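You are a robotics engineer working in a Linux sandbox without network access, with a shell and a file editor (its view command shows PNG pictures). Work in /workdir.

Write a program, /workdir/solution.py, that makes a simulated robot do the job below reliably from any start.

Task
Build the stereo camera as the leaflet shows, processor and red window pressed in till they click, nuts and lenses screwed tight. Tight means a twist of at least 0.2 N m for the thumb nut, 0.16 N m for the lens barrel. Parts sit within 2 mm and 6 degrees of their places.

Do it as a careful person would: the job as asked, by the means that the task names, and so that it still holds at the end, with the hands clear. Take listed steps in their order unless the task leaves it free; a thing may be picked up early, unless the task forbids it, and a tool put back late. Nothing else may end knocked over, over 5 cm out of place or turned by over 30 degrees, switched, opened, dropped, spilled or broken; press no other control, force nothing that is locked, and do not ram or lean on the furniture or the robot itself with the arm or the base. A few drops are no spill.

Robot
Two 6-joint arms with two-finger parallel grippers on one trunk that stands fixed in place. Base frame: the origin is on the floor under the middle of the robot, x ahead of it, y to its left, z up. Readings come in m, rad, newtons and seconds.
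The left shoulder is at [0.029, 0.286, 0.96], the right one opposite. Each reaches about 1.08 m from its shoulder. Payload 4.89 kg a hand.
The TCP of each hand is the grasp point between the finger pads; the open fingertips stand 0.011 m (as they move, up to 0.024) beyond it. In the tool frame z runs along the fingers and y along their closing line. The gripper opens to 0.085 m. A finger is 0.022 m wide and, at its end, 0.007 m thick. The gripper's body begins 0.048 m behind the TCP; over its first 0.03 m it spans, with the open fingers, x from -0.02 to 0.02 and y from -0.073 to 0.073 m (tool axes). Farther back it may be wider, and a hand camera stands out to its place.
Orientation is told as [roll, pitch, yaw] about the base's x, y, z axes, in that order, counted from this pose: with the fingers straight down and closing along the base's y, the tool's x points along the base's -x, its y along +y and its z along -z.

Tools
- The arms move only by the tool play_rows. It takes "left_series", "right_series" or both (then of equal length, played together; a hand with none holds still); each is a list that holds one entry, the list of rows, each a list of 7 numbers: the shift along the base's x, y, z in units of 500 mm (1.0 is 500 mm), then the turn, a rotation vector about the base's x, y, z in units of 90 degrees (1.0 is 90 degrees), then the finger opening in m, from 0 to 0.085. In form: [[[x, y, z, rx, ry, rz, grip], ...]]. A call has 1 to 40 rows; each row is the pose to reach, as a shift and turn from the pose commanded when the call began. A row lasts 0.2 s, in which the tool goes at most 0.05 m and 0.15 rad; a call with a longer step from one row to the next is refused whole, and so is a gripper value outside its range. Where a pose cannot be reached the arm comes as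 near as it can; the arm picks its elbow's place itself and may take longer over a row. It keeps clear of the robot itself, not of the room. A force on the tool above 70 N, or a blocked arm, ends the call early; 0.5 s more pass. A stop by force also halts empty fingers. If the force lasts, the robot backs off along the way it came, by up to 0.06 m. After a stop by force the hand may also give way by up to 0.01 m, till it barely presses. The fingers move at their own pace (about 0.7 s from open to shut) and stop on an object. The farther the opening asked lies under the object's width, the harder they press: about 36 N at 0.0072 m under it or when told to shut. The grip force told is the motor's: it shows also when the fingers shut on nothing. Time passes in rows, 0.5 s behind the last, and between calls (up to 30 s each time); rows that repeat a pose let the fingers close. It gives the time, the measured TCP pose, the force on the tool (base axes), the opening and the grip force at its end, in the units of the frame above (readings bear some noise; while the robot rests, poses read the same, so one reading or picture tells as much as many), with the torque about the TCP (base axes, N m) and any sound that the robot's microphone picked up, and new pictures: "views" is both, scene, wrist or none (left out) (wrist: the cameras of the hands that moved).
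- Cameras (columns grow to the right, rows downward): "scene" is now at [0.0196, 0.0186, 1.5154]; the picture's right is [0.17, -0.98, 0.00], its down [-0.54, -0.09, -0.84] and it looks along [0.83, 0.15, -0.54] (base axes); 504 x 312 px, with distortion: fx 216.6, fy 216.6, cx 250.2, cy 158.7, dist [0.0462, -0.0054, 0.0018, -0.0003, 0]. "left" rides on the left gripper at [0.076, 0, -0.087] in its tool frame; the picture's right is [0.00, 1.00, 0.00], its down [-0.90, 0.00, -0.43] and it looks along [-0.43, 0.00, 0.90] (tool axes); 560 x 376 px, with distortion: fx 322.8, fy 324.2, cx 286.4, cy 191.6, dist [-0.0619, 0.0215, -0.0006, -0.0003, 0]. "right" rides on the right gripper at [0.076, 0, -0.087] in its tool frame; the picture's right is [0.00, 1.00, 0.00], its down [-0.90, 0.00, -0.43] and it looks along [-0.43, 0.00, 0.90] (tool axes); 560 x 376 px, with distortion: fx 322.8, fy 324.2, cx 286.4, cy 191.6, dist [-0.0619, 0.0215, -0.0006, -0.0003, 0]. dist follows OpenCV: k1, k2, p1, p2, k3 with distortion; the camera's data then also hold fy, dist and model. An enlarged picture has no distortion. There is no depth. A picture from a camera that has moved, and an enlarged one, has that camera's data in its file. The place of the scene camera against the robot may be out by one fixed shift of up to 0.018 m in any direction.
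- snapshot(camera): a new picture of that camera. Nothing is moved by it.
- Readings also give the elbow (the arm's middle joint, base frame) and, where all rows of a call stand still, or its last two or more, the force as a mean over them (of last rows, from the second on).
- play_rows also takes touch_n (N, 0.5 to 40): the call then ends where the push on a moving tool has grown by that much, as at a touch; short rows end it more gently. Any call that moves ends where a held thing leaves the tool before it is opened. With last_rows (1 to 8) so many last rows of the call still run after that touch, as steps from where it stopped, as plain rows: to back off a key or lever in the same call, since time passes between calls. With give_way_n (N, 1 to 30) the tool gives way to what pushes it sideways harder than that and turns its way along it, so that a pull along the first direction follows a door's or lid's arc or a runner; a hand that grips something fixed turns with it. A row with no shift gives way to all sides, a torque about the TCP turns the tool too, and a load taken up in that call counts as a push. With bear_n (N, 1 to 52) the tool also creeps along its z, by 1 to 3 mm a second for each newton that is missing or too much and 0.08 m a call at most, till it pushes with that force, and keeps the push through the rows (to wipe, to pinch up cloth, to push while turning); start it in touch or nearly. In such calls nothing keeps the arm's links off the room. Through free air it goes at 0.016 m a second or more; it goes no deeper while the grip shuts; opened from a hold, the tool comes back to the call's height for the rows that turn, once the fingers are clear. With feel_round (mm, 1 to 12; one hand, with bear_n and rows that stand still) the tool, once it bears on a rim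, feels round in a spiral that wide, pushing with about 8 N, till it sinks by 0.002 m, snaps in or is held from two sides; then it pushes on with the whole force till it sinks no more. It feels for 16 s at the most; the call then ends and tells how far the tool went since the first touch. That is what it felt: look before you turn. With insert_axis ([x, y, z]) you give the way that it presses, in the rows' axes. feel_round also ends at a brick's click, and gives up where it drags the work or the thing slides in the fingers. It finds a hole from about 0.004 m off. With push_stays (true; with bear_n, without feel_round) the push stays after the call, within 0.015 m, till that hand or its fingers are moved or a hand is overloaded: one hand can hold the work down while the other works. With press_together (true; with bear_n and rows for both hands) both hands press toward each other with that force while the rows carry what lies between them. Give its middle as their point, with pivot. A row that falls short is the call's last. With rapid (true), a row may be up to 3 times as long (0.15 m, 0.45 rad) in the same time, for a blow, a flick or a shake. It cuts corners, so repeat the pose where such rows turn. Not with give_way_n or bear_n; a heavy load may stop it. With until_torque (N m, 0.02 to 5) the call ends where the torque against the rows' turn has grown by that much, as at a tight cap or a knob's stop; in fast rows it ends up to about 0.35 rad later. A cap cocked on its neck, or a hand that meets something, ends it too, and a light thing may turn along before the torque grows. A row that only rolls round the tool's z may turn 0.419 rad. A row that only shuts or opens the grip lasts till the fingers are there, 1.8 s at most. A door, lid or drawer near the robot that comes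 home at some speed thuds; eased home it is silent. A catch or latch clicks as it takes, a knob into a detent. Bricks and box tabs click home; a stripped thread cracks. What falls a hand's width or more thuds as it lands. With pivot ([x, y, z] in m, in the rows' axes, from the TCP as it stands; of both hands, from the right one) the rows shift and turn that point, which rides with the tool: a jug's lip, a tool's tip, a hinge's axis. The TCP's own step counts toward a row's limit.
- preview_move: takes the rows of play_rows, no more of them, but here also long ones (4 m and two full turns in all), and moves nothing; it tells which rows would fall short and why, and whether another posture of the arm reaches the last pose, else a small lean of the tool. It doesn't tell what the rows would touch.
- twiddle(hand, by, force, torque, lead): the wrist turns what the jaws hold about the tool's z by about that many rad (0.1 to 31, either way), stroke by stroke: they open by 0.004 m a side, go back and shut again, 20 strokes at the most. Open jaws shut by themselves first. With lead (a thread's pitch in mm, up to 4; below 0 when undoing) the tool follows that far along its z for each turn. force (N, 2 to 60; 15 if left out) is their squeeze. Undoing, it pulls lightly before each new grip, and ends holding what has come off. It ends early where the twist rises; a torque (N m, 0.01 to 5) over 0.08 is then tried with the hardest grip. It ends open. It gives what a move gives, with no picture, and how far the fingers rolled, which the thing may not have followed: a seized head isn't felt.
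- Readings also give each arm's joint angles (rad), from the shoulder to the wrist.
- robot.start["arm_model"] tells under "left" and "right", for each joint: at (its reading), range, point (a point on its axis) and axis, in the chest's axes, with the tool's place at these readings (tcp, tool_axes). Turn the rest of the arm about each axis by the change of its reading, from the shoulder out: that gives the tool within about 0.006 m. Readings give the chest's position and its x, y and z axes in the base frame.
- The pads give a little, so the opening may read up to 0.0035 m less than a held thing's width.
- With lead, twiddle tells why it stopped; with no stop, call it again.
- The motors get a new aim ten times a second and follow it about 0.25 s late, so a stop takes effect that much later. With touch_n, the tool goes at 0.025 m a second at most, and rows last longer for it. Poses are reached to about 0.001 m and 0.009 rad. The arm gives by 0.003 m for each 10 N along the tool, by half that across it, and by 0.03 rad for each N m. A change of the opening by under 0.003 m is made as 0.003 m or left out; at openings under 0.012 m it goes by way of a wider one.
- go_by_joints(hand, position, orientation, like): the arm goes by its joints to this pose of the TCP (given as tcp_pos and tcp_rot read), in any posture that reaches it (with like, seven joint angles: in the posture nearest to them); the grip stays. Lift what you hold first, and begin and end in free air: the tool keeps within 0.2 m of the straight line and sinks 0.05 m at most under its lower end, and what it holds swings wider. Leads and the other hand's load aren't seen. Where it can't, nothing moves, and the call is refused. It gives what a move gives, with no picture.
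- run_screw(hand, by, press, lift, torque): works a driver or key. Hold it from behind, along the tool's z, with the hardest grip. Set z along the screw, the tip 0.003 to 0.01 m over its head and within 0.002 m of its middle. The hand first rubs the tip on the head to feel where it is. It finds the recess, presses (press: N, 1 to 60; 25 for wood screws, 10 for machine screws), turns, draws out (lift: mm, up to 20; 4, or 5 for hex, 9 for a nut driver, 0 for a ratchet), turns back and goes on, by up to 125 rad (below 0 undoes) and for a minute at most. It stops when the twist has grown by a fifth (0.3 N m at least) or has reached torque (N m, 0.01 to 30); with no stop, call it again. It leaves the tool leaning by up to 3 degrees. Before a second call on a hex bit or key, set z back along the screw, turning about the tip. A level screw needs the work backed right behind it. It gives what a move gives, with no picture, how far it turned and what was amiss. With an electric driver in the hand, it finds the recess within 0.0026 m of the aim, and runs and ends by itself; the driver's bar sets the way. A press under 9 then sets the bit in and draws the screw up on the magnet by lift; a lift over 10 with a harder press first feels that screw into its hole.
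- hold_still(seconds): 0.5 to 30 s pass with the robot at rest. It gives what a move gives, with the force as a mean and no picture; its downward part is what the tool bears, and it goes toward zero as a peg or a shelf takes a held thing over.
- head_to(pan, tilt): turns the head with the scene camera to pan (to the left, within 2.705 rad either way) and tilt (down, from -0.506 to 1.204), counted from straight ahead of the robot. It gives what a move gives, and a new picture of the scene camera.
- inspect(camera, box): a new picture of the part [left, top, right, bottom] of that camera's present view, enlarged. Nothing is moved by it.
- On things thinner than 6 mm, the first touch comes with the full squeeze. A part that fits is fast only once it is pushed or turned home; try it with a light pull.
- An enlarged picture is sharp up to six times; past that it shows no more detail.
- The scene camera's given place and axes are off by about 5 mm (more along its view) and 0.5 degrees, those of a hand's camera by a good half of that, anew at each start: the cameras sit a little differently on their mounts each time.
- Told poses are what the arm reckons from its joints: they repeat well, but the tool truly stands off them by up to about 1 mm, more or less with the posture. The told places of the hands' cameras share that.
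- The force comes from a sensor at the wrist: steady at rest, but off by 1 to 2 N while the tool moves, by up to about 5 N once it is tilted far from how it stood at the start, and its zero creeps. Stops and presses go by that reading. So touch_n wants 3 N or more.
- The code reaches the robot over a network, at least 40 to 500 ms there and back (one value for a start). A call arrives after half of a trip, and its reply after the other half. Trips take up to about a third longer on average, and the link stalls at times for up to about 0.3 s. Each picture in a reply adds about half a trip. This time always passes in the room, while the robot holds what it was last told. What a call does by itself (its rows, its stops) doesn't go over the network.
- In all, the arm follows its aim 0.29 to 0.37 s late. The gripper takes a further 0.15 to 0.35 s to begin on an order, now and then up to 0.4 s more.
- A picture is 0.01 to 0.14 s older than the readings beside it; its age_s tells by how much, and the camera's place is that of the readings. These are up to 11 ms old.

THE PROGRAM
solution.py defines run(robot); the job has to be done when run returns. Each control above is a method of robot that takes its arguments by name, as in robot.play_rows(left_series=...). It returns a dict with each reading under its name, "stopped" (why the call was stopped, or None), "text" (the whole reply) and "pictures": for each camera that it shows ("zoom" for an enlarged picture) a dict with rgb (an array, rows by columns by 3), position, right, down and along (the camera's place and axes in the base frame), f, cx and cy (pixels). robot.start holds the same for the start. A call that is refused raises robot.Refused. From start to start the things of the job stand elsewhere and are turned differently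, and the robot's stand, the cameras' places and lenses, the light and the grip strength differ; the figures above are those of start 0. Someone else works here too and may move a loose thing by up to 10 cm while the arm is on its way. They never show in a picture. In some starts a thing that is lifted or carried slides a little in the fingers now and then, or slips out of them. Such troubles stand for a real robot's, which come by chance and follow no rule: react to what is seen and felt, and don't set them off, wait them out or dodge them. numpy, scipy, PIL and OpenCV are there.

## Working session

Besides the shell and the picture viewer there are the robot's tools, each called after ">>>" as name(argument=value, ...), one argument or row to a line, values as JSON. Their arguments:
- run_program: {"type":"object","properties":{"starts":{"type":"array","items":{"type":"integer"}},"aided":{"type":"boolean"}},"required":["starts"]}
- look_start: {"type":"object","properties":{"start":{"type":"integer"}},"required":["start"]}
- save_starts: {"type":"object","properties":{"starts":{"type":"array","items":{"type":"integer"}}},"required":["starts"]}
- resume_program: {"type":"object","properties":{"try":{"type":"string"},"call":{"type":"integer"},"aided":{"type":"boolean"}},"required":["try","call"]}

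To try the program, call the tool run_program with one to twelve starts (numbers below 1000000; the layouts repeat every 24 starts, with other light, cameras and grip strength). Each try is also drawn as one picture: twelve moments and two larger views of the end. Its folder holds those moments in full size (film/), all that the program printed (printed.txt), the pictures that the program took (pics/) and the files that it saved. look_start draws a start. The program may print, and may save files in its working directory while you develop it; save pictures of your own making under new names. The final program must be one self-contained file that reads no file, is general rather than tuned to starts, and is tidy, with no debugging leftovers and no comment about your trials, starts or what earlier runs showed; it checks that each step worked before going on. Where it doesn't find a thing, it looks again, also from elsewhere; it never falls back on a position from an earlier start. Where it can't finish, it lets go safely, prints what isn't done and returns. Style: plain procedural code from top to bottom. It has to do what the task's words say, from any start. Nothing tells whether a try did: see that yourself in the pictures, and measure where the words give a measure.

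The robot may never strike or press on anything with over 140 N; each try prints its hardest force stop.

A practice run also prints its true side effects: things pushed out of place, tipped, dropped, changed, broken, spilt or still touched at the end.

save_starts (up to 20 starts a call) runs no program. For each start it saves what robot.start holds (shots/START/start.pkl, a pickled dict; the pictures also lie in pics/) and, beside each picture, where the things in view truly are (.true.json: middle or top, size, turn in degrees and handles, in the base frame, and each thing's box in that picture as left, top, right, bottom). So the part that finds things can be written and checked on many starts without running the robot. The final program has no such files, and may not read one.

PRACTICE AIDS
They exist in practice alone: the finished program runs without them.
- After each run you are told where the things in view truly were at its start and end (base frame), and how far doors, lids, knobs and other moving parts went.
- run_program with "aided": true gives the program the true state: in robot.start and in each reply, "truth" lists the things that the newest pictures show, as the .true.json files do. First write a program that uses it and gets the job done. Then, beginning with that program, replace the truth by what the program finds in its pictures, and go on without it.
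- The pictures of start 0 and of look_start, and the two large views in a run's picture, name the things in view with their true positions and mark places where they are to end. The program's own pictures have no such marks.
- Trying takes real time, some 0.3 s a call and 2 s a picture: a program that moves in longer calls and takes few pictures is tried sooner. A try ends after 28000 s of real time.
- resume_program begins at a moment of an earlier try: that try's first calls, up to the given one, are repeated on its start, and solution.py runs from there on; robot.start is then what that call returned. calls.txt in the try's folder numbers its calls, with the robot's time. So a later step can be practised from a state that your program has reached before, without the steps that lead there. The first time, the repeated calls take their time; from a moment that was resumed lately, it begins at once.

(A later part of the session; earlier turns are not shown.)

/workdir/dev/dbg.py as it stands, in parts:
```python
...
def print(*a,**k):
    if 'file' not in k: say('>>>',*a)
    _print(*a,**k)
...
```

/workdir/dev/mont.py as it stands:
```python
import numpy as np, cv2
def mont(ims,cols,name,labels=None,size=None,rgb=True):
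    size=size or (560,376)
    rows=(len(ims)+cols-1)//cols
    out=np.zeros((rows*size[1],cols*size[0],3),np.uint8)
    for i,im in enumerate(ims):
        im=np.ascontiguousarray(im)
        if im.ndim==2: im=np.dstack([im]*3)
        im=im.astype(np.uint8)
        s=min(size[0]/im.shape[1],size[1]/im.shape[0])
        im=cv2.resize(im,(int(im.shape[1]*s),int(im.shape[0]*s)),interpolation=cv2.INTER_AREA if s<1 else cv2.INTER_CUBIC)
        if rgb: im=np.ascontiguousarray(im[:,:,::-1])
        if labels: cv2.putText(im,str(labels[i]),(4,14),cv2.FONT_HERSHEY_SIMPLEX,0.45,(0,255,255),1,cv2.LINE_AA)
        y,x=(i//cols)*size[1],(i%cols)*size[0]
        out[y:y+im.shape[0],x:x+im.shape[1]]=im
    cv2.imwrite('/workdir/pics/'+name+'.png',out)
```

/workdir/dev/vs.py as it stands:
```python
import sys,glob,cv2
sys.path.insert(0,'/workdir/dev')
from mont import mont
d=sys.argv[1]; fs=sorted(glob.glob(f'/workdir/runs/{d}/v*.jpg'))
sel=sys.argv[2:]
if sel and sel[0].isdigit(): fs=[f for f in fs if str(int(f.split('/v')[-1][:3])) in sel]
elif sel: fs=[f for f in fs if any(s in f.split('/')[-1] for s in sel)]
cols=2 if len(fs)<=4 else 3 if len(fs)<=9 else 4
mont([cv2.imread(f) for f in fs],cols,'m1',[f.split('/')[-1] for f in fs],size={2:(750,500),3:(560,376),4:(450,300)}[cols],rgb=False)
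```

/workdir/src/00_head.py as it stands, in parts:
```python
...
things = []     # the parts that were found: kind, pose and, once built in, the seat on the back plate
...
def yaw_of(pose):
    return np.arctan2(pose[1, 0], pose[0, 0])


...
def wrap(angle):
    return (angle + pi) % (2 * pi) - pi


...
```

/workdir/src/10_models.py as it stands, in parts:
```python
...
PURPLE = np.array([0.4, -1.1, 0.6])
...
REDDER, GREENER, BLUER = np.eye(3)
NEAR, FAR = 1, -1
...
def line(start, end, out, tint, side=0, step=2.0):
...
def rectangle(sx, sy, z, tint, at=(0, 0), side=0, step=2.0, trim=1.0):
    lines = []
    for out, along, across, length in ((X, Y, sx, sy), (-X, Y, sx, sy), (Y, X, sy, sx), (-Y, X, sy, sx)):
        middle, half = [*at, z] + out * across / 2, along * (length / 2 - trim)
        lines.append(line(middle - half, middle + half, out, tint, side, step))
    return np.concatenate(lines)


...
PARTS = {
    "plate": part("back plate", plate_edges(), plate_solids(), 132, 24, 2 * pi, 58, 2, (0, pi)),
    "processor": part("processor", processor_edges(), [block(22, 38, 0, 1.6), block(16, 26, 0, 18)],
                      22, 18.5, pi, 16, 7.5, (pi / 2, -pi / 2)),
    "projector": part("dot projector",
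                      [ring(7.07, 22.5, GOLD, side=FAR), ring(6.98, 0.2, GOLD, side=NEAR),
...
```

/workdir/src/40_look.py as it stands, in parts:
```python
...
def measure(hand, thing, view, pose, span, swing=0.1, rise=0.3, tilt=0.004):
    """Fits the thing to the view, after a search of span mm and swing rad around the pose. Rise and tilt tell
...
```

```bash
cd /workdir; cut -c1-190 runs/024_start9/trace.txt | sed -n '178,279p' | grep -v "look_around" | sed 's/row [0-9]* ([a-z]* hand): the torque grew by the amount asked; the commanded/TRIG/; s/the force on the tool changed by as much as was a.*load/touch load/' | grep -v "see.* \(nut\|window\) share 0.[89]" | grep -v "0.1} .* roll -0.3[89]"; cat runs/024_start9/printed.txt
```

```text
[ 636 c353]       right {'until_torque': 0.1} p [650.9  -4.5 785.9] F [ 0.1 -0.1  2.3] T [-0.01 -0.02  0.04] gap 25.6/38    roll -2.71
[ 650 c359]       right {'until_torque': 0.1} p [650.9  -4.3 784.7] F [-0.8  0.2 -0.8] T [-0.02 -0.1   0.03] gap 25.6/38    roll -2.71
[ 664 c365]       right {'until_torque': 0.1} p [651.   -4.6 783.8] F [-1.7 -1.6 -0.4] T [ 0.09 -0.03  0.05] gap 26.0/38    roll -2.71
[ 677 c371]       right {'until_torque': 0.1} p [650.   -4.6 782.8] F [-1.   1.2 -0.9] T [-0.13 -0.07  0.04] gap 26.0/37 row 7 (right hand): the torque grew by the amount asked; the commande
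[ 686 c376]       right {'until_torque': 0.25} p [651.1  -4.2 782.8] F [ 0.3  1.3 -1.7] T [-0.17 -0.14 -0.16] gap 26.0/38 row 4 (right hand): the torque grew by the amount asked; the command
[ 693 c380]       right {'until_torque': 0.25} p [650.6  -4.1 783.1] F [-1.   0.3 -0.9] T [ 0.01 -0.12 -0.21] gap 25.6/38 row 3 (right hand): the torque grew by the amount asked; the command
[ 695 c381] confirm ('nut', 14.3)
[ 698 c384]    see 83 plate share 0.71 n 35 d [ 0.29 -2.79  0.01] [ 0.01  0.02 -1.37] at [682.59 104.91 740.01]
[ 698 c384] === step 9 window 18
[ 698 c384] pick ('right', 'window', array([ 853.88, -177.33]), 'lean 0.00', 'posture', array([95.55,  0.13,  0.13]))
[ 704 c388]    see 85 window share 1.00 n 87 d [-0.2  -0.45  0.03] [-0.    0.01 -0.  ] at [ 853.69 -177.78  740.03]
[ 719 c395]    see 87 cover share 0.83 n 161 d [-0.3   0.52  0.03] [ 0.02 -0.01 -0.11] at [681.92 105.47 750.03]
[ 727 c401]       right {'touch_n': 4} p [686.9 122.3 810.4] F [-1.2  0.6  0.2] T [-0.05 -0.15  0.02] gap 22.1/36 row 8 (right hand): touch load 
[ 727 c401] let_go p [686.9 122.3 810.4] F [-1.2  0.6  0.2] T [-0.05 -0.15  0.02] gap 22.1/36 row 8 (right hand): touch load [18.38  0.11 39.05]
[ 729 c402] confirm ('window', 38.6)
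[ 732 c405]    see 90 cover share 0.91 n 146 d [-0.38 -0.28  0.03] [ 0.    0.   -0.04] at [682.08 105.04 750.03]
[ 732 c405]    see 91 window share 1.00 n 87 d [0.54 0.52 0.1 ] [ 0.04 -0.03 -0.  ] at [687.19 122.38 778.73]
[ 739 c408]       right {'touch_n': 3} p [687.2 122.6 819.2] F [-0.4  0.2  0.4] T [ 0.   -0.08  0.03] gap 0.0/28 row 10 (right hand): the force on the tool changed by as much as was    roll 
[ 742 c409]       right {'bear_n': 26} p [687.6 123.  817.8] F [-7.3 -4.7 25.2] T [-0.13  0.06  0.02] gap 0.0/27  snap  roll 0.50
[ 744 c410] confirm ('window', 37.5)
[ 747 c413]    see 92 cover share 0.87 n 142 d [ 0.47 -0.13  0.08] [-0.02 -0.04  0.09] at [682.34 105.46 750.08]
[ 747 c413]    see 93 window share 1.00 n 63 d [0.75 0.7  0.06] [ 0.05 -0.12 -0.  ] at [687.44 123.07 777.65]
[ 747 c413] === step 10 lens 55
[ 747 c413] pick ('left', 'lens', array([726.7 , 297.59]), 'lean 0.00', 'posture', array([249.17,   0.02,  -0.02]))
[ 758 c418]    see 94 lens share 0.94 n 106 d [ 0.11 -0.12 -0.17] [-0.   -0.05  0.  ] at [726.81 297.47 739.83]
[ 765 c422]    see 95 lens share 0.95 n 109 d [ 0.56 -0.08 -0.03] [-0.02  0.02 -0.  ] at [727.37 297.39 739.8 ]
[ 771 c425]    see 96 cover share 0.84 n 160 d [-0.54  0.76 -0.04] [-0.05  0.05 -0.42] at [681.46 105.15 749.96]
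[ 771 c426]    see 97 lens share 0.95 n 109 d [ 0.06 -0.02 -0.08] [-0.05 -0.03 -0.  ] at [730.37 147.98 805.22]
[ 777 c430]    see 98 lens share 0.88 n 109 d [-0.   -0.02 -0.04] [-0.05  0.03  0.  ] at [697.01 157.64 787.36]
[ 779 c431] let_go p [696.7 157.6 823.1] F [-1.   0.6  3.3] T [-0.14  0.08  0.02] gap 32.4/38   load [55.31 -0.02 42.08]
[ 781 c432] confirm ('lens', 42.5)
[ 785 c435]    see 99 cover share 0.88 n 83 d [-0.4  -0.09 -0.12] [-0.07  0.06  0.42] at [681.43 104.74 749.88]
[ 785 c435]    see 100 lens share 0.84 n 106 d [-0.17  0.7  -0.11] [ 0.18 -0.06 -0.  ] at [696.7  157.67 782.21]
[ 798 c441]       left {'until_torque': 0.1} p [696.4 157.5 822.6] F [ 0.5 -0.4  0. ] T [-0.01  0.07  0.04] gap 32.4/38    roll -0.37
[ 801 c442]       left {'until_torque': 0.1} p [696.6 157.8 822.3] F [0.  0.1 0.9] T [0.05 0.1  0.04] gap 32.4/37    roll -2.69
[ 812 c447]       left {'until_torque': 0.1} p [697.3 157.2 822.1] F [-0.1  0.7  2.8] T [-0.06  0.04  0.04] gap 32.4/38    roll -0.37
[ 814 c448]       left {'until_torque': 0.1} p [696.7 157.4 821.8] F [-0.1 -0.2  3.1] T [-0.03  0.02  0.05] gap 32.4/38    roll -2.69
[ 826 c453]       left {'until_torque': 0.1} p [696.8 157.2 820.8] F [-0.1 -1.3  0.7] T [0.09 0.05 0.06] gap 32.4/38    roll -0.37
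[ 828 c454]       left {'until_torque': 0.1} p [696.5 158.  820.5] F [-0.9  0.5  0.6] T [0.02 0.01 0.03] gap 32.4/37    roll -2.69
[ 841 c460]       left {'until_torque': 0.1} p [696.9 157.8 820.4] F [-0.3  0.6  3.7] T [0.02 0.04 0.07] gap 32.4/38    roll -2.70
[ 853 c466]       left {'until_torque': 0.1} p [696.2 157.5 819.5] F [-1.2 -0.7  1.9] T [ 0.08  0.12 -0.01] gap 31.9/38 TRIG 
[ 860 c470]       left {'until_torque': 0.21000000000000002} p [697.2 157.5 819.6] F [ 0.2 -0.9  1.2] T [ 0.09  0.01 -0.18] gap 32.4/37 row 4 (left hand): the torque grew by the amount asked
[ 866 c474]       left {'until_torque': 0.21000000000000002} p [696.5 157.3 819.7] F [-0.4  0.4  1.3] T [ 0.05  0.06 -0.22] gap 32.4/38 row 3 (left hand): the torque grew by the amount asked
[ 868 c475] confirm ('lens', 38.5)
[ 872 c478]    see 101 cover share 0.14 n 44 d [ 0.34  0.18 -0.  ] [ 0.    0.   -4.69] at [681.33 105.16 750.  ]
[ 872 c478]    see 102 lens share 0.93 n 106 d [-1.01  0.23  0.07] [ 0.1  -0.11 -0.  ] at [695.75 157.45 778.57]
[ 872 c478] === step 11 lens -55
[ 872 c478] pick ('left', 'lens', array([965.04, 127.54]), 'lean 0.30', 'posture', array([43.33, -0.16, -0.09]))
[ 880 c482]    see 103 lens share 0.96 n 114 d [-1.12 -1.13 -0.27] [-0.01 -0.01 -0.  ] at [963.92 126.41 739.73]
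[ 886 c486]    see 104 lens share 0.94 n 110 d [ 0.31  0.32 -0.  ] [-0.07 -0.09 -0.  ] at [964.23 126.73 739.73]
[ 886 c486] set_down ('left', array([880., 100.]), '-0')
[ 897 c490]       left {'touch_n': 4} p [879.8 100.1 769. ] F [ 0.2 -0.3  1.9] T [0.05 0.12 0.02] gap 32.4/38 row 12 (left hand): touch load [  5
[ 897 c490] let_go p [879.8 100.1 769. ] F [ 0.2 -0.3  1.9] T [0.05 0.12 0.02] gap 32.4/38 row 12 (left hand): touch load [  50.92 -192.05   -0.0
[ 899 c491] pick ('left', 'lens', array([880.15, 100.1 ]), 'lean 0.00', 'posture', array([44.29, -0.22, -0.03]))
[ 904 c495]    see 105 lens share 0.91 n 108 d [-0.05 -0.21 -0.16] [ 0.01 -0.04  0.  ] at [880.1   99.89 739.84]
[ 911 c499]    see 106 lens share 0.99 n 108 d [ 0.15 -0.07 -0.06] [0.03 0.04 0.  ] at [880.25  99.83 739.78]
[ 917 c502]    see 107 cover share 0.15 n 166 d [-1.57 -0.34  0.01] [ 0.    0.01 -4.16] at [681.3  103.18 750.01]
[ 917 c502] >>> Setback: the front cover is not where it was
[ 917 c502] take_stock 
[ 917 c502] set_down ('left', array([780.,  20.]), '-0')
[ 927 c505]       left {'touch_n': 4} p [779.7  20.  780.2] F [-0.3 -0.8  1.9] T [0.06 0.01 0.01] gap 32.4/38 row 12 (left hand): touch load [ -5
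[ 927 c505] let_go p [779.7  20.  780.2] F [-0.3 -0.8  1.9] T [0.06 0.01 0.01] gap 32.4/38 row 12 (left hand): touch load [ -53.75 -118.03   -0.3
[ 936 c510]    see 108 cover share 0.57 n 327 d [-0.43 12.89 -0.  ] [ -0.02  -0.   -11.06] at [668.9  107.95 750.  ]
[ 939 c512] === step 11 lens -55
[ 939 c512] pick ('left', 'lens', array([780.15,  19.88]), 'lean 0.00', 'posture', array([101.29,  -0.34,   0.08]))
[ 944 c515]    see 109 lens share 0.92 n 108 d [-0.24  0.11 -0.15] [-0.01 -0.06  0.  ] at [779.91  19.99 739.85]
[ 950 c519]    see 110 lens share 0.98 n 108 d [-0.03 -0.26 -0.09] [-0.03  0.    0.  ] at [779.88  19.74 739.76]
[ 956 c522]    see 111 cover share 0.84 n 164 d [ 1.06 -0.76 -0.03] [-0.06 -0.04 -0.03] at [670.06 108.54 749.97]
[ 956 c523]    see 112 lens share 0.99 n 108 d [ 0.15 -0.08 -0.23] [-0.11 -0.01  0.  ] at [677.44  51.93 805.33]
[ 962 c527]    see 113 lens share 0.91 n 108 d [ 0.01 -0.05 -0.17] [-0.08  0.13 -0.  ] at [645.1   58.86 787.29]
[ 964 c528]       left {'touch_n': 4} p [645.2  58.7 823.4] F [-1.2 -0.4  0.5] T [-0.01  0.07  0.02] gap 32.4/38 row 6 (left hand): touch load [
[ 964 c528] let_go p [645.2  58.7 823.4] F [-1.2 -0.4  0.5] T [-0.01  0.07  0.02] gap 32.4/38 row 6 (left hand): touch load [-55.04   0.2   42.2
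[ 966 c529] confirm ('lens', 42.5)
[ 970 c532]    see 114 cover share 0.84 n 68 d [-0.53  0.04 -0.03] [-0.02 -0.04 -0.21] at [669.78 108.09 749.97]
[ 970 c532]    see 115 lens share 0.84 n 108 d [-0.02  0.7  -0.12] [ 0.13 -0.09  0.  ] at [644.44  59.19 782.31]
[ 983 c538]       left {'until_torque': 0.1} p [644.6  59.3 822.9] F [ 0.1 -1.1  0.6] T [0.03 0.05 0.05] gap 32.4/38    roll -0.37
[ 986 c539]       left {'until_torque': 0.1} p [644.5  59.3 822.6] F [-0.2 -0.5  3.4] T [0.1  0.05 0.07] gap 32.4/38    roll -2.70
[ 999 c545]       left {'until_torque': 0.1} p [644.4  59.2 821.9] F [ 0.1 -0.4  3.4] T [0.11 0.05 0.06] gap 32.4/38    roll -2.69
[1011 c550]       left {'until_torque': 0.1} p [644.5  59.1 820.9] F [-0.4 -0.6  0.6] T [0.08 0.   0.03] gap 32.4/38    roll -0.37
[1014 c551]       left {'until_torque': 0.1} p [644.5  59.1 820.6] F [-0.6 -0.4  0.5] T [ 0.09 -0.03  0.03] gap 32.4/38    roll -2.69
[1025 c556]       left {'until_torque': 0.1} p [644.6  59.2 820.4] F [ 0.  -0.9  0.5] T [0.13 0.04 0.05] gap 32.4/39    roll -0.37
[1027 c557]       left {'until_torque': 0.1} p [644.6  59.1 820.1] F [-0.1 -0.4  0.5] T [0.04 0.05 0.03] gap 32.4/38    roll -2.69
[1038 c562]       left {'until_torque': 0.1} p [644.2  59.1 819.2] F [ 0.4 -0.7  0.8] T [0.05 0.12 0.09] gap 31.9/38    roll -0.37
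[1040 c563]       left {'until_torque': 0.1} p [643.8  59.1 819. ] F [-1.5 -0.1  2.9] T [ 0.09  0.04 -0.13] gap 32.4/38 TRIG 
[1046 c567]       left {'until_torque': 0.21000000000000002} p [644.7  59.4 819.3] F [0.1 0.1 0.2] T [ 0.05  0.04 -0.3 ] gap 32.4/38 row 2 (left hand): the torque grew by the amount asked; t
[1052 c571]       left {'until_torque': 0.21000000000000002} p [644.7  59.4 819.4] F [-0.2 -0.1  0.2] T [ 0.06  0.01 -0.28] gap 32.4/37 row 2 (left hand): the torque grew by the amount asked
[1054 c572] confirm ('lens', 38.5)
[1058 c575]    see 116 cover share 0.87 n 70 d [-0.87  5.43 -0.03] [-0.02  0.02  4.67] at [664.54 109.8  749.97]
[1058 c575]    see 117 lens share 0.92 n 106 d [0.34 0.92 0.09] [ 0.01 -0.04 -0.  ] at [643.62  59.29 778.58]
[1064 c578] >>> The stereo camera is built.
[1064 c578] cpu 32
Setback: the back plate is not where it was
Setback: the front cover is not where it was
The stereo camera is built.
```

```bash
cd /workdir; cut -c1-190 runs/024_start8/trace.txt | grep -v "look_around" | sed 's/the force on the tool changed by as much as was a.*load/touch load/' | sed -n '14,100p'
```

```text
[  33 c27]   blob 10 [859. 166.] 404 -> nut [858.42 163.74] -0 [('nut', 0.94), ('lens', 0.22), ('window', 0.22)]
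[  48 c35]   blob 11 [788. 307.] 886 -> board [795.37 304.77] 1 [('board', 0.72), ('nut', 0.51), ('lens', 0.26)]
[  48 c36]   blob 12 [773. 416.] 667 -> lens [769.36 415.61] -0 [('lens', 0.95), ('nut', 0.38), ('window', 0.23)]
[  56 c41]   blob 13 [788.  59.] 7886 -> plate [790.22  59.79] 88 [('plate', 0.9), ('plate', 0.7), ('cover', 0.14)]
[  67 c47] found 13 [('board', 711, 50), ('board', 795, 305), ('cover', 963, 91), ('filter', 780, 248), ('filter', 930, -122), ('lens', 713, -63), ('lens', 769, 416), ('nut', 858, 164), ('nu
[  67 c47] === step 0 processor -19
[  67 c47] pick ('left', 'processor', array([894.63, 279.24]), 'lean 0.00', 'posture', array([78.92, -0.01,  0.47]))
[  72 c50]    see 14 processor share 0.79 n 128 d [0.41 2.24 0.02] [-0.    0.04 -0.05] at [896.82 279.87 740.02]
[  78 c54]    see 15 processor share 0.73 n 75 d [-0.04  0.18  0.  ] [ 0.   0.  -1.6] at [896.96 279.99 740.02]
[  86 c57]    see 16 plate share 1.00 n 249 d [-0.11 -1.26 -0.02] [-0.01 -0.07 -0.  ] at [791.48  59.63 739.98]
[  86 c58]    see 17 processor share 0.59 n 77 d [ 0.01 -0.17  0.  ] [ 0.01 -0.07  1.69] at [829.07  40.68 787.13]
[  86 c58] >>> Setback: the processor has slid in the fingers
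[  86 c58] take_stock 
[  86 c58] set_down ('left', array([880.,  60.]), '-92')
[  96 c61]       left {'touch_n': 4} p [879.9  60.1 771.6] F [-0.1 -0.2  0.6] T [ 0.04 -0.04  0.01] gap 15.8/43 row 12 (left hand): touch load [ 
[  96 c61] let_go p [879.9  60.1 771.6] F [-0.1 -0.2  0.6] T [ 0.04 -0.04  0.01] gap 15.8/43 row 12 (left hand): touch load [  3.65 -88.73   0.03
[ 105 c66] === step 0 processor -19
[ 105 c66] pick ('left', 'processor', array([880.28,  59.99]), 'lean 0.00', 'posture', array([29.1 , -0.26,  0.23]))
[ 110 c69]    see 18 processor share 0.87 n 128 d [-0.07  0.13 -0.07] [ 0.   -0.03  1.49] at [880.41  60.06 739.93]
[ 116 c73]    see 19 processor share 0.73 n 75 d [-0.27  0.13  0.01] [ 0.    0.   -2.03] at [880.55  60.32 739.94]
[ 122 c76]    see 20 plate share 1.00 n 250 d [ 0.02 -0.26 -0.  ] [ 0.01 -0.08 -0.02] at [791.74  59.65 740.  ]
[ 122 c77]    see 21 processor share 0.61 n 77 d [ 0.04 -0.17  0.01] [-0.    0.01  1.58] at [830.97  40.69 787.14]
[ 122 c77] >>> Setback: the processor has slid in the fingers
[ 122 c77] take_stock 
[ 122 c77] set_down ('left', array([880.,  60.]), '-92')
[ 132 c80]       left {'touch_n': 4} p [879.7  59.7 771.6] F [-0.1 -0.2  0.7] T [ 0.04 -0.07  0.03] gap 15.8/43 row 12 (left hand): touch load [ 
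[ 132 c80] let_go p [879.7  59.7 771.6] F [-0.1 -0.2  0.7] T [ 0.04 -0.07  0.03] gap 15.8/43 row 12 (left hand): touch load [  3.11 -88.25  -0.25
[ 141 c85] === step 0 processor -19
[ 141 c85] pick ('left', 'processor', array([880.05,  59.46]), 'lean 0.00', 'posture', array([29.11, -0.26,  0.22]))
[ 146 c88]    see 22 processor share 0.85 n 128 d [-0.35 -0.09 -0.01] [-0.   -0.02  1.52] at [879.97  59.81 739.99]
[ 153 c92]    see 23 processor share 0.71 n 77 d [0.27 0.18 0.01] [ 0.   -0.01 -0.64] at [880.14  59.54 740.  ]
[ 158 c95]    see 24 plate share 1.00 n 250 d [ 0.12  0.07 -0.06] [ 0.03 -0.08 -0.01] at [791.68  59.78 739.94]
[ 158 c96]    see 25 processor share 0.62 n 77 d [-0.02 -0.12 -0.  ] [ 0.01 -0.12  0.55] at [830.72  39.76 787.  ]
[ 165 c100]    see 26 processor share 0.65 n 77 d [-0.    0.05  0.03] [ 0.02 -0.1   0.13] at [790.89  40.24 759.43]
[ 168 c101]       left {'touch_n': 4} p [791.1  41.1 785. ] F [-0.1  0.2  1. ] T [-0.03 -0.04  0.  ] gap 15.8/43 row 8 (left hand): touch load [
[ 168 c101] let_go p [791.1  41.1 785. ] F [-0.1  0.2  1. ] T [-0.03 -0.04  0.  ] gap 15.8/43 row 8 (left hand): touch load [-19.04   0.13  13.2
[ 170 c102] confirm ('processor', 13.1)
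[ 174 c105]    see 27 plate share 1.00 n 197 d [ 0.12  0.08 -0.01] [-0.03 -0.02  0.  ] at [791.6   59.9  739.99]
[ 174 c105]    see 28 processor share 0.85 n 94 d [-0.22  0.03  0.03] [-0.02  0.    0.51] at [790.91  41.12 753.11]
[ 181 c108]       left {'touch_n': 3} p [791.2  41.1 796. ] F [-0.1  0.2  1. ] T [-0.02 -0.04  0.02] gap 0.0/32 row 9 (left hand): the force on the tool changed by as much as was as   roll 0
[ 184 c109]       left {'bear_n': 26} p [791.5  40.6 795. ] F [-6.9  3.3 25.8] T [0.07 0.23 0.03] gap 0.0/32  snap  roll 0.29
[ 186 c110] confirm ('processor', 12)
[ 190 c113]    see 29 plate share 1.00 n 213 d [-0.2   0.06 -0.05] [-0.03  0.   -0.01] at [791.53  59.71 739.95]
[ 190 c113]    see 30 processor share 0.89 n 93 d [0.02 0.17 0.  ] [-0.01 -0.03 -0.22] at [790.98  40.7  751.96]
[ 190 c113] === step 1 projector 18
[ 190 c113] pick ('right', 'projector', array([ 759.81, -113.  ]), 'lean 0.00', 'posture', array([162.11,   0.24,   0.02]))
[ 202 c118]    see 31 projector share 0.98 n 53 d [ 0.99 -0.11  0.01] [0.01 0.03 0.  ] at [ 760.79 -113.12  740.01]
[ 208 c122]    see 32 projector share 0.98 n 46 d [0.   0.22 0.02] [0.02 0.03 0.  ] at [ 760.8  -112.9   740.03]
[ 216 c125]    see 33 plate share 0.96 n 125 d [-0.11  0.5   0.13] [ 0.02 -0.04  0.01] at [791.02  59.62 740.13]
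[ 216 c126]    see 34 projector share 0.98 n 46 d [-0.    0.03  0.02] [0.06 0.02 0.  ] at [799.21 101.6  785.14]
[ 223 c130]    see 35 projector share 0.98 n 46 d [0.01 0.02 0.01] [ 0.04 -0.01  0.  ] at [792.33  77.21 760.64]
[ 227 c131] let_go p [791.9  77.4 783.9] F [-0.6 -0.9  4. ] T [0.08 0.03 0.02] gap 13.9/42   load [18.1  -0.34  9.98]
[ 229 c132] confirm ('projector', 10)
[ 233 c135]    see 36 plate share 0.97 n 100 d [ 0.02 -0.06  0.16] [ 0.01 -0.09  0.03] at [791.09  59.64 740.16]
[ 233 c135]    see 37 projector share 1.00 n 38 d [-0.02 -0.09 -0.03] [-0.01  0.08 -0.  ] at [791.82  77.54 750.17]
[ 233 c135] === step 2 board 55
[ 233 c135] pick ('left', 'board', array([795.37, 304.77]), 'lean 0.00', 'posture', array([182.37,   0.03,   0.52]))
[ 245 c140]    see 38 board share 0.76 n 172 d [ 0.56 -0.11 -0.11] [-0.07  0.01  0.02] at [795.94 304.67 739.89]
[ 251 c144]    see 39 board share 0.68 n 125 d [0.13 0.22 0.02] [-0.02  0.02  0.16] at [796.07 304.89 739.9 ]
[ 258 c147]    see 40 plate share 0.88 n 110 d [ 0.44 -0.78  0.01] [-0.03 -0.05 -0.1 ] at [791.89  60.05 740.01]
[ 258 c148]    see 41 board share 0.70 n 125 d [-0.08 -0.1   0.09] [-0.18  0.02 -0.07] at [814.78  73.16 786.29]
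[ 266 c152]    see 42 board share 0.66 n 125 d [-0.07 -0.07  0.02] [-0.13  0.12 -0.05] at [793.83 115.52 761.12]
[ 269 c153]       left {'touch_n': 4} p [794.3 115.7 785.9] F [-0.1 -0.2  1.2] T [ 0.05 -0.04  0.  ] gap 24.8/42 row 7 (left hand): touch load [
[ 272 c154]       left {'bear_n': 8} p [794.5 115.6 785.8] F [-1.9 -0.2  8.1] T [ 0.1  -0.04 -0.01] gap 24.8/43   load [55.21 -0.49 17.55] roll -0.86
[ 277 c159]    see 43 board share 0.66 n 125 d [-0.06 -0.07  0.03] [-0.13  0.09 -0.05] at [793.6  115.76 760.83]
[ 280 c160]       left {'touch_n': 4} p [793.9 115.8 785.9] F [ 0.2 -0.1  1.3] T [0.02 0.01 0.01] gap 24.8/43 row 7 (left hand): touch load [55.
[ 283 c161]       left {'bear_n': 8} p [794.1 115.7 785.9] F [-1.5  0.5  7.8] T [0.01 0.05 0.  ] gap 24.8/43   load [55.36 -0.08 17.65] roll -0.86
[ 289 c166]    see 44 board share 0.65 n 125 d [-0.07 -0.07  0.04] [-0.11  0.09 -0.1 ] at [793.2  114.97 761.75]
[ 292 c167]       left {'touch_n': 4} p [793.9 115.  785.8] F [-0.3 -0.1  0.5] T [ 0.03 -0.08  0.03] gap 24.8/43 row 7 (left hand): touch load [
[ 295 c168]       left {'bear_n': 8} p [794.2 114.9 785.8] F [-2.1  0.7  7.6] T [ 0.04 -0.03  0.02] gap 24.8/43   load [54.57 -0.21 17.55] roll -0.85
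[ 300 c173]    see 45 board share 0.65 n 125 d [-0.05 -0.06  0.03] [-0.13  0.09 -0.08] at [793.01 115.35 760.93]
[ 303 c174]       left {'touch_n': 4} p [793.2 115.4 785.8] F [0.6 0.3 0.4] T [-0.03  0.06  0.02] gap 24.8/43 row 7 (left hand): touch load [55.
[ 306 c175]       left {'bear_n': 8} p [793.5 115.3 785.8] F [-1.4  0.9  7.6] T [-0.01  0.12  0.02] gap 24.8/43   load [54.94  0.51 17.55] roll -0.86
[ 312 c180]    see 46 board share 0.66 n 125 d [-0.06 -0.06  0.04] [-0.12  0.08 -0.15] at [794.13 114.81 761.44]
[ 315 c181]       left {'touch_n': 4} p [794.6 115.  786.1] F [-0.1  0.5  0.6] T [-0.06 -0.03  0.02] gap 24.8/43 row 7 (left hand): touch load [
[ 318 c182]       left {'bear_n': 8} p [794.9 114.9 786.1] F [-1.7  0.9  7.9] T [-0.02  0.08  0.01] gap 24.8/43   load [54.59 -0.91 17.85] roll -0.86
[ 319 c183] >>> Setback: the sensor board does not go into its place
[ 319 c183] take_stock 
[ 319 c183] set_down ('left', array([700., 140.]), '-92')
[ 330 c187]       left {'touch_n': 4} p [700.2 140.6 767.9] F [0.2 0.  1. ] T [0.03 0.   0.02] gap 24.8/43 row 12 (left hand): touch load [76.65 
[ 330 c187] let_go p [700.2 140.6 767.9] F [0.2 0.  1. ] T [0.03 0.   0.02] gap 24.8/43 row 12 (left hand): touch load [76.65 94.75 -0.32]
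[ 340 c192] === step 2 board 55
[ 340 c192] pick ('left', 'board', array([700.17, 140.3 ]), 'lean 0.00', 'posture', array([228.92,  -0.22,  -0.86]))
[ 346 c195]    see 47 board share 0.76 n 172 d [-0.22 -0.43 -0.12] [-0.06  0.01 -0.33] at [699.74 140.53 739.88]
[ 352 c199]    see 48 board share 0.66 n 128 d [ 0.27 -0.07  0.03] [-0.02  0.01  0.04] at [699.66 140.26 739.91]
[ 358 c202]    see 49 plate share 0.88 n 110 d [-0.4   0.06 -0.02] [-0.03 -0.04 -0.08] at [791.81  59.65 739.98]
[ 358 c203]    see 50 board share 0.67 n 128 d [-0.1  -0.05  0.07] [-0.17  0.08 -0.05] at [815.47  73.63 785.98]
```

```bash
cd /workdir; export OMP_NUM_THREADS=1; python3 dev/vs.py 024_start8 11 38 39 15 17 14; head -14 runs/024_start8/trace.txt | cut -c1-200
```

```text
[   6 c4] calibrate left True [ 1.55  1.13  0.94  8.    1.83 -0.86]
[  13 c8] calibrate right True [-2.37  0.55  0.42  1.75  1.03 -1.19]
[  13 c8] survey ()
[  16 c9] look_around ('right', array([ 660. , -400.4, 1000. ]))
[  16 c11]   blob 0 [ 815. -293.] 352 -> window [ 816.03 -292.7 ] -0 [('window', 1.0), ('filter', 0.32), ('nut', 0.29)]
[  16 c12]   blob 1 [ 761. -110.] 310 -> None None None [('lens', 0.23), ('board', 0.18), ('nut', 0.14)]
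[  16 c13]   blob 2 [ 874. -121.] 200 -> nut [ 871.43 -123.77] -0 [('nut', 0.99), ('lens', 0.2), ('board', 0.19)]
[  22 c14] look_around ('right', array([ 660. , -229.9,  999.6]))
[  22 c16]   blob 3 [706.  41.] 1166 -> board [711.08  49.7 ] 14 [('board', 0.73), ('lens', 0.3), ('nut', 0.26)]
[  22 c17]   blob 4 [716. -59.] 872 -> lens [712.91 -62.95] -0 [('lens', 0.96), ('nut', 0.28), ('processor', 0.19)]
[  22 c18]   blob 5 [ 761. -112.] 242 -> projector [ 759.81 -113.  ] -0 [('projector', 1.0), ('window', 0.18), ('lens', 0.18)]
[  22 c19]   blob 6 [ 925. -124.] 189 -> filter [ 929.59 -122.29] 0 [('filter', 1.0), ('window', 0.23), ('projector', 0.21)]
[  28 c20] look_around ('right', array([659.9, -70.1, 999.9]))
[  28 c22]   blob 7 [889. 274.] 550 -> processor [894.63 279.24] -64 [('processor', 0.85), ('nut', 0.22), ('board', 0.15)]
```

View /workdir/pics/m1.png

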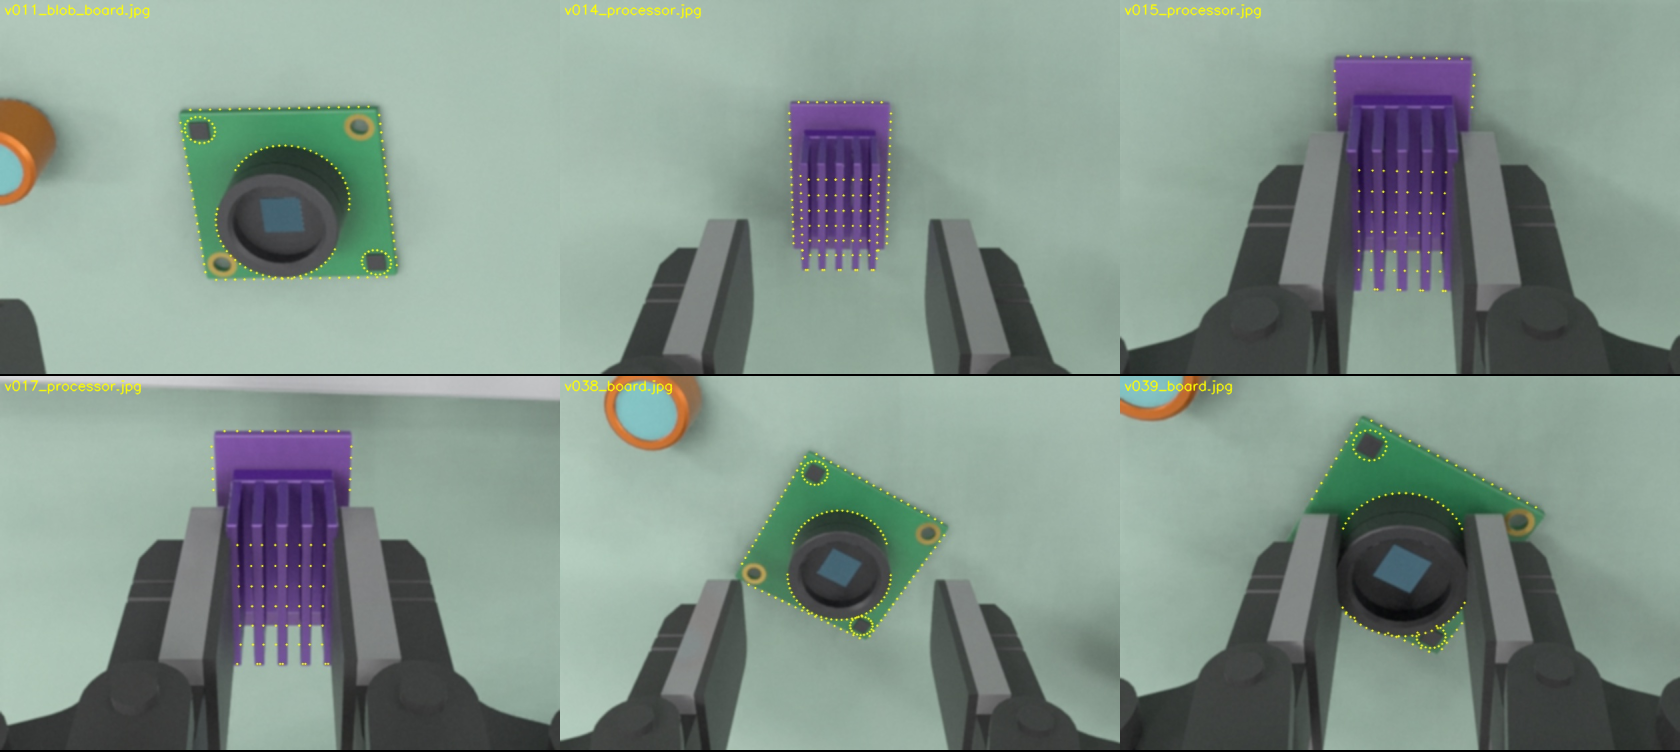

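```bash
cd /workdir; ls runs; grep -l -i "torque\|twiddle" runs/*/printed.txt runs/*/trace.txt 2>/dev/null; for r in 020 021 022; do echo == $r; cat runs/${r}_start11/printed.txt runs/${r}_start11/trace.txt 2>/dev/null | cut -c1-220 | tail -45; done
```

```text
002_start1
003_start2
004_start2
005_start3
006_start3
007_start3
007_start5
007_start6
007_start8
008_start0
008_start4
008_start5
008_start6
009_start2
010_start2
011_start2
012_start2
013_start2
014_start3
014_start9
015_start11
016_start11
017_start11
018_start11
019_start11
020_start11
021_start11
022_start11
023_start1
023_start8
024_start1
024_start8
024_start9
runs/003_start2/printed.txt
runs/006_start3/printed.txt
runs/016_start11/printed.txt
runs/017_start11/printed.txt
runs/020_start11/printed.txt
runs/021_start11/printed.txt
runs/022_start11/printed.txt
runs/024_start1/trace.txt
runs/024_start9/trace.txt
== 020
roll -2.701472447215864 [ 786.5 -105.2  782.6]
0.05 0.15 0.070 [0.02, -0.04, -0.16] [-0.1, -0.1, -0.1] 0.0261 stopped in row 3 (right hand): the torque grew by the amount asked; the commanded pose is now the me False [([0.798, 0.007], 84.0), ([0.786, -0.105], 60.0)]
0.05 0.2 0.062 [0.08, -0.05, -0.16] [-0.4, -0.3, 0.1] 0.0261 stopped in row 3 (right hand): the torque grew by the amount asked; the commanded pose is now the me False [([0.798, 0.007], 84.0), ([0.786, -0.105], 56.0)]
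0.05 0.25 0.080 [0.03, 0.01, -0.11] [0.0, 0.1, -0.1] 0.0257 stopped in row 3 (right hand): the torque grew by the amount asked; the commanded pose is now the me False [([0.798, 0.007], 84.0), ([0.786, -0.105], 54.0)]
0.05 0.3 0.791 [0.01, 0.03, 0.12] [0.2, -0.3, -0.1] 0.0257  False [([0.798, 0.007], 84.0), ([0.786, -0.105], 52.0)]
0.1 0.25 0.484 [0.05, -0.02, -0.12] [-0.1, -0.2, 0.0] 0.0257 stopped in row 7 (right hand): the torque grew by the amount asked; the commanded pose is now the me False [([0.798, 0.008], 83.0), ([0.785, -0.105], 51.0)]
0.1 0.3 0.790 [0.08, 0.03, 0.08] [-0.6, -0.8, -0.2] 0.0257  False [([0.798, 0.007], 83.0), ([0.785, -0.105], 51.0)]
0.1 0.4 0.786 [-0.03, 0.01, 0.03] [-0.3, -2.5, 0.1] 0.0257  False [([0.798, 0.008], 82.0), ([0.783, -0.104], 49.0)]
0.2 0.3 0.785 [0.01, -0.03, 0.13] [0.3, -1.1, -0.1] 0.0261  False [([0.803, 0.006], 80.0), ([0.783, -0.105], 47.0)]
0.2 0.4 0.787 [-0.07, -0.02, 0.13] [-0.8, -2.0, -0.1] 0.0261  False [([0.804, 0.006], 80.0), ([0.784, -0.105], 46.0)]
0.4 0.5 0.781 [0.11, -0.01, 0.18] [-0.5, -0.6, 0.9] 0.0257  False [([0.819, 0.002], 71.0), ([0.782, -0.104], 36.0)]
t 790 p [ 786.4 -105.1  782.9] F [ 0.  -2.6  0.5] T [ 0.05  0.03 -0.01] gap 33.1 
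== 021
0.06 0.25 0.420 [0.07, -0.04, -0.11] [-0.4, -0.3, 0.2] stopped in row 8 (right hand): the torque grew by  False [([0.798, 0.007, 0.752], 84.0), ([0.786, -0.105, 0.762], 54.0)]
Traceback (most recent call last):
  File "solution.py", line 794, in run
    try: body(robot)
         ~~~~^^^^^^^
  File "solution.py", line 786, in body
    hand,thing,seat,goal=bring('window',18,37.5,8)
                         ~~~~~^^^^^^^^^^^^^^^^^^^^
  File "solution.py", line 723, in bring
    try: return bring1(*a)
                ~~~~~~^^^^
  File "solution.py", line 728, in bring1
    (cost,hand,hold,end),thing=min(ways,key=lambda w:w[0][0])
                               ~~~^^^^^^^^^^^^^^^^^^^^^^^^^^^
ValueError: min() iterable argument is empty
== 022
0.06 0.25 0.471 [0.11, -0.04, -0.09] [-0.3, -0.5, 0.1] stopped in row 9 (right hand): the torque grew by  False [([0.798, 0.007, 0.752], 84.0), ([0.786, -0.105, 0.762], 53.0)]
{'name': 'projector window', 'centre': [1.013, -0.117, 0.748], 'size': [0.022, 0.022, 0.016], 'yaw': -94.0, 'tilt': 0, 'foot_top_z': [0.74, 0.756]}
window 18 None cost inf
   see 0 window share 1.00 d [-0.56 -0.52 -0.18] [-0.    0.02  0.  ] z 739.82
  at grasp True t 730 p [ 936.6 -142.   857.1] F [-0.1 -0.4  0.3] T [ 0.06 -0.01  0.01] gap 37.4  [ 75.88 -24.48 -86.22  -2.08 -19.34  -5.02]
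  shut t 732 p [ 936.6 -142.   857.1] F [ 0.  -0.5  0.3] T [0.07 0.   0.02] gap 0.0  20.1
   see 1 window share 0.00 d [ 0. -0.  0.] [0. 0. 0.] z 739.82
  in hand [ 75.88 -24.48 -86.22  -2.08 -19.34  -5.02]
SETBACK relayed
window 18 None cost inf
   see 2 window share 1.00 d [ 0.73 -0.31 -0.28] [-0.01  0.    0.  ] z 739.72
  at grasp True t 758 p [ 944.7 -155.2  826.1] F [-0.2 -0.3  0.1] T [ 0.05 -0.03  0.  ] gap 37.8  [ -42.14  -65.17  -55.33  -19.87  -16.23 -198.76]
  shut t 760 p [ 944.7 -155.2  826.1] F [-0.2 -0.6  0. ] T [ 0.1  -0.03  0.01] gap 0.0  20.0
   see 3 window share 1.00 d [ 0.28  0.14 -0.06] [-0.    0.01  0.  ] z 739.66
  in hand [ -41.85  -65.32  -55.39  -19.94  -16.34 -198.76]
SETBACK relayed
window 18 None cost inf
   see 4 window share 1.00 d [ 0.93 -0.04 -0.22] [-0.  0.  0.] z 739.78
  at grasp True t 786 p [ 945.7 -154.6  826.2] F [-0.3 -0.1 -0.1] T [ 0.03 -0.03  0.  ] gap 37.8  [ -41.27  -64.48  -55.38  -20.96    1.96 -193.6 ]
  shut t 788 p [ 945.8 -154.6  826.2] F [-0.2 -0.2 -0.2] T [ 0.03 -0.03  0.  ] gap 0.0  20.3
   see 5 window share 1.00 d [ 0.01 -0.23 -0.06] [-0.    0.01  0.  ] z 739.72
  in hand [ -41.24  -64.15  -55.44  -21.96    1.8  -184.6 ]
SETBACK relayed
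window 18 None cost inf
   see 6 window share 1.00 d [ 0.7  -0.41 -0.25] [-0.01  0.    0.  ] z 739.75
  at grasp True t 814 p [ 945.  -154.8  826.1] F [-0.6 -0.5  0.1] T [ 0.07 -0.08  0.01] gap 37.8  [ -41.75  -64.8   -55.31  -15.2    10.43 -188.53]
  shut t 816 p [ 945.  -154.8  826.2] F [-0.3 -0.4  0.1] T [ 0.06 -0.05  0.01] gap 0.0  19.9
   see 7 window share 1.00 d [ 0.02  0.22 -0.06] [0.   0.01 0.  ] z 739.69
  in hand [ -41.71  -65.02  -55.47  -15.18   10.31 -188.53]
SETBACK relayed
Traceback (most recent call last):
  File "solution.py", line 797, in run
    try: body(robot)
         ~~~~^^^^^^^
  File "solution.py", line 789, in body
    hand,thing,seat,goal=bring('window',18,37.5,8)
    ^^^^^^^^^^^^^^^^^^^^
TypeError: cannot unpack non-iterable NoneType object
```

View /workdir/runs/024_start8/v017_processor.jpg

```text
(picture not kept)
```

```bash
cd /workdir; export OMP_NUM_THREADS=1 OPENBLAS_NUM_THREADS=1; cat > dev/off.py <<'EOF'
# offline access to the program's functions and logged views
import glob,pickle,sys,numpy as np
np.set_printoptions(suppress=True,linewidth=220,precision=2)
src=''.join(open(p).read() for p in sorted(glob.glob('/workdir/src/[0-9]*.py')))
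exec(compile(src,'src','exec'))
def load(run): return pickle.load(open(f'/workdir/runs/{run}/log.pkl','rb'))
def big(v): return dict(v,image=cv2.imdecode(v['image'],1).astype(np.float32))
def stage(e):
    global tool,gap_of
    tool=lambda h:e['tool']; gap_of=lambda h:e['gap']
    things[:]=[{'kind':k,'pose':p,'seat':None} for k,p in e['others']]
    return big(e['view'])
EOF
cat > dev/t_proc.py <<'EOF'
exec(open('/workdir/dev/off.py').read())
def model(inner,w=0.82,ys=(-11,11)):
    edges = [rectangle(22.37, 37.8, 1.6, PURPLE, side=FAR,step=1.3), rectangle(22.37, 37.8, 0, PURPLE, side=NEAR,step=1.3)]
    for fin in range(-2, 3):
        for s in (1, -1):
            x = 3.57 * fin + w * s
            tint, side, step = (PURPLE, FAR, 2) if abs(fin + s) == 3 else (REDDER, 0, 4)
            if inner or abs(fin+s)==3: edges += [line((x, ys[0], 18.15), (x, ys[1], 18.15), s * X, tint, side, step)]
            edges += [line((3.57 * fin - 0.4, 13 * s, 18.15), (3.57 * fin + 0.4, 13 * s, 18.15), s * Y, PURPLE, FAR)]
    return np.concatenate(edges)
for name,m in (('old',PARTS['processor']['edges']),('none',model(0))):
  PARTS['processor']['edges']=m; print(name)
  for run in ('024_start1','024_start8','024_start9'):
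    for e in load(run):
        if e['kind']=='processor':
            v=stage(e); th={'kind':'processor'}
            p,s=measure(e['hand'],th,v,e['pose0'],*e['args'][0],**e['args'][1])
            ih=inv(e['tool'])@p
            print(run,e['shot'],'gap %.0f share %.2f'%(e['gap'],s),ih[:3,3],'yaw %.2f'%np.degrees(wrap(2*(yaw_of(p)-yaw_of(e['tool'])-pi/2))/2))
EOF
python3 dev/t_proc.py
```

```text
old
024_start1 14 gap 32 share 0.83 [-0.95 -0.36 60.28] yaw 0.44
024_start1 15 gap 16 share 0.73 [ 0.08  0.17 31.66] yaw 1.32
024_start1 17 gap 16 share 0.64 [ 0.12  0.21 31.64] yaw 1.46
024_start1 18 gap 16 share 0.68 [ 0.    0.13 31.66] yaw 1.21
024_start1 20 gap 46 share 0.87 [ 0.01 -0.18 58.37] yaw -0.37
024_start1 22 gap 46 share 0.92 [ 0.01  0.11 65.99] yaw -0.56
024_start8 14 gap 32 share 0.80 [-2.24 -0.13 60.18] yaw 0.06
024_start8 15 gap 16 share 0.73 [-0.4  -0.2  31.57] yaw -1.50
024_start8 17 gap 16 share 0.70 [-0.38 -0.27 31.56] yaw -1.76
024_start8 18 gap 32 share 0.81 [ 0.11  0.19 60.17] yaw 1.38
024_start8 19 gap 16 share 0.78 [-0.4  -0.25 31.86] yaw -1.91
024_start8 21 gap 16 share 0.59 [-0.26 -0.24 31.86] yaw -0.26
024_start8 22 gap 32 share 0.91 [ 0.27  0.81 60.69] yaw 2.03
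024_start8 23 gap 16 share 0.69 [ 0.19 -0.21 31.79] yaw -0.16
024_start8 25 gap 16 share 0.65 [ 0.38 -0.18 31.8 ] yaw 0.14
024_start8 26 gap 16 share 0.56 [ 0.12 -0.19 31.79] yaw -0.15
024_start8 28 gap 46 share 0.87 [ 0.    0.11 58.19] yaw -0.26
024_start8 30 gap 46 share 0.89 [-0.39 -0.34 65.94] yaw -0.42
024_start9 13 gap 32 share 0.83 [-1.    0.04 60.24] yaw 0.10
024_start9 14 gap 16 share 0.78 [ 0.25  0.19 31.65] yaw 1.50
024_start9 16 gap 16 share 0.61 [ 0.24  0.31 31.61] yaw 0.35
024_start9 17 gap 16 share 0.70 [ 0.38  0.25 31.65] yaw 0.91
024_start9 19 gap 46 share 0.87 [ 0.12 -0.07 58.35] yaw -0.00
024_start9 21 gap 46 share 0.88 [-0.78 -0.17 66.36] yaw -0.42
none
024_start1 14 gap 32 share 0.82 [-0.94 -0.36 60.31] yaw 0.60
024_start1 15 gap 16 share 0.62 [ 0.3   0.19 31.66] yaw -0.24
024_start1 17 gap 16 share 0.77 [ 0.28 -0.27 31.65] yaw -0.06
024_start1 18 gap 16 share 0.74 [ 0.41 -0.15 31.66] yaw 0.18
024_start1 20 gap 46 share 0.85 [ 0.03 -0.25 58.37] yaw 0.23
024_start1 22 gap 46 share 0.92 [-0.05 -0.01 66.01] yaw -0.02
024_start8 14 gap 32 share 0.80 [-2.23 -0.36 60.18] yaw -0.10
024_start8 15 gap 16 share 0.82 [-0.29 -0.22 31.57] yaw -0.07
024_start8 17 gap 16 share 0.82 [-0.19  0.22 31.57] yaw 0.06
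024_start8 18 gap 32 share 0.67 [ 0.1   0.03 60.17] yaw 1.71
024_start8 19 gap 16 share 0.82 [-0.29 -0.26 31.87] yaw -0.60
024_start8 21 gap 16 share 0.77 [-0.27  0.22 31.86] yaw -0.20
024_start8 22 gap 32 share 0.67 [ 0.27  0.62 60.68] yaw 2.12
024_start8 23 gap 16 share 0.80 [ 0.28  0.29 31.79] yaw 0.43
024_start8 25 gap 16 share 0.80 [ 0.39 -0.21 31.78] yaw 0.18
024_start8 26 gap 16 share 0.68 [ 0.5  -0.02 31.8 ] yaw 0.57
024_start8 28 gap 46 share 0.87 [ 0.    0.04 58.2 ] yaw 0.10
024_start8 30 gap 46 share 0.81 [-0.44 -0.37 65.96] yaw -0.13
024_start9 13 gap 32 share 0.73 [-0.97  0.11 60.27] yaw 0.17
024_start9 14 gap 16 share 0.81 [ 0.31  0.27 31.66] yaw 0.23
024_start9 16 gap 16 share 0.80 [ 0.27 -0.25 31.62] yaw 0.11
024_start9 17 gap 16 share 0.78 [ 0.43  0.23 31.66] yaw 0.59
024_start9 19 gap 46 share 0.85 [ 0.08 -0.15 58.37] yaw 0.01
024_start9 21 gap 46 share 0.81 [-0.76 -0.13 66.39] yaw -0.76
```

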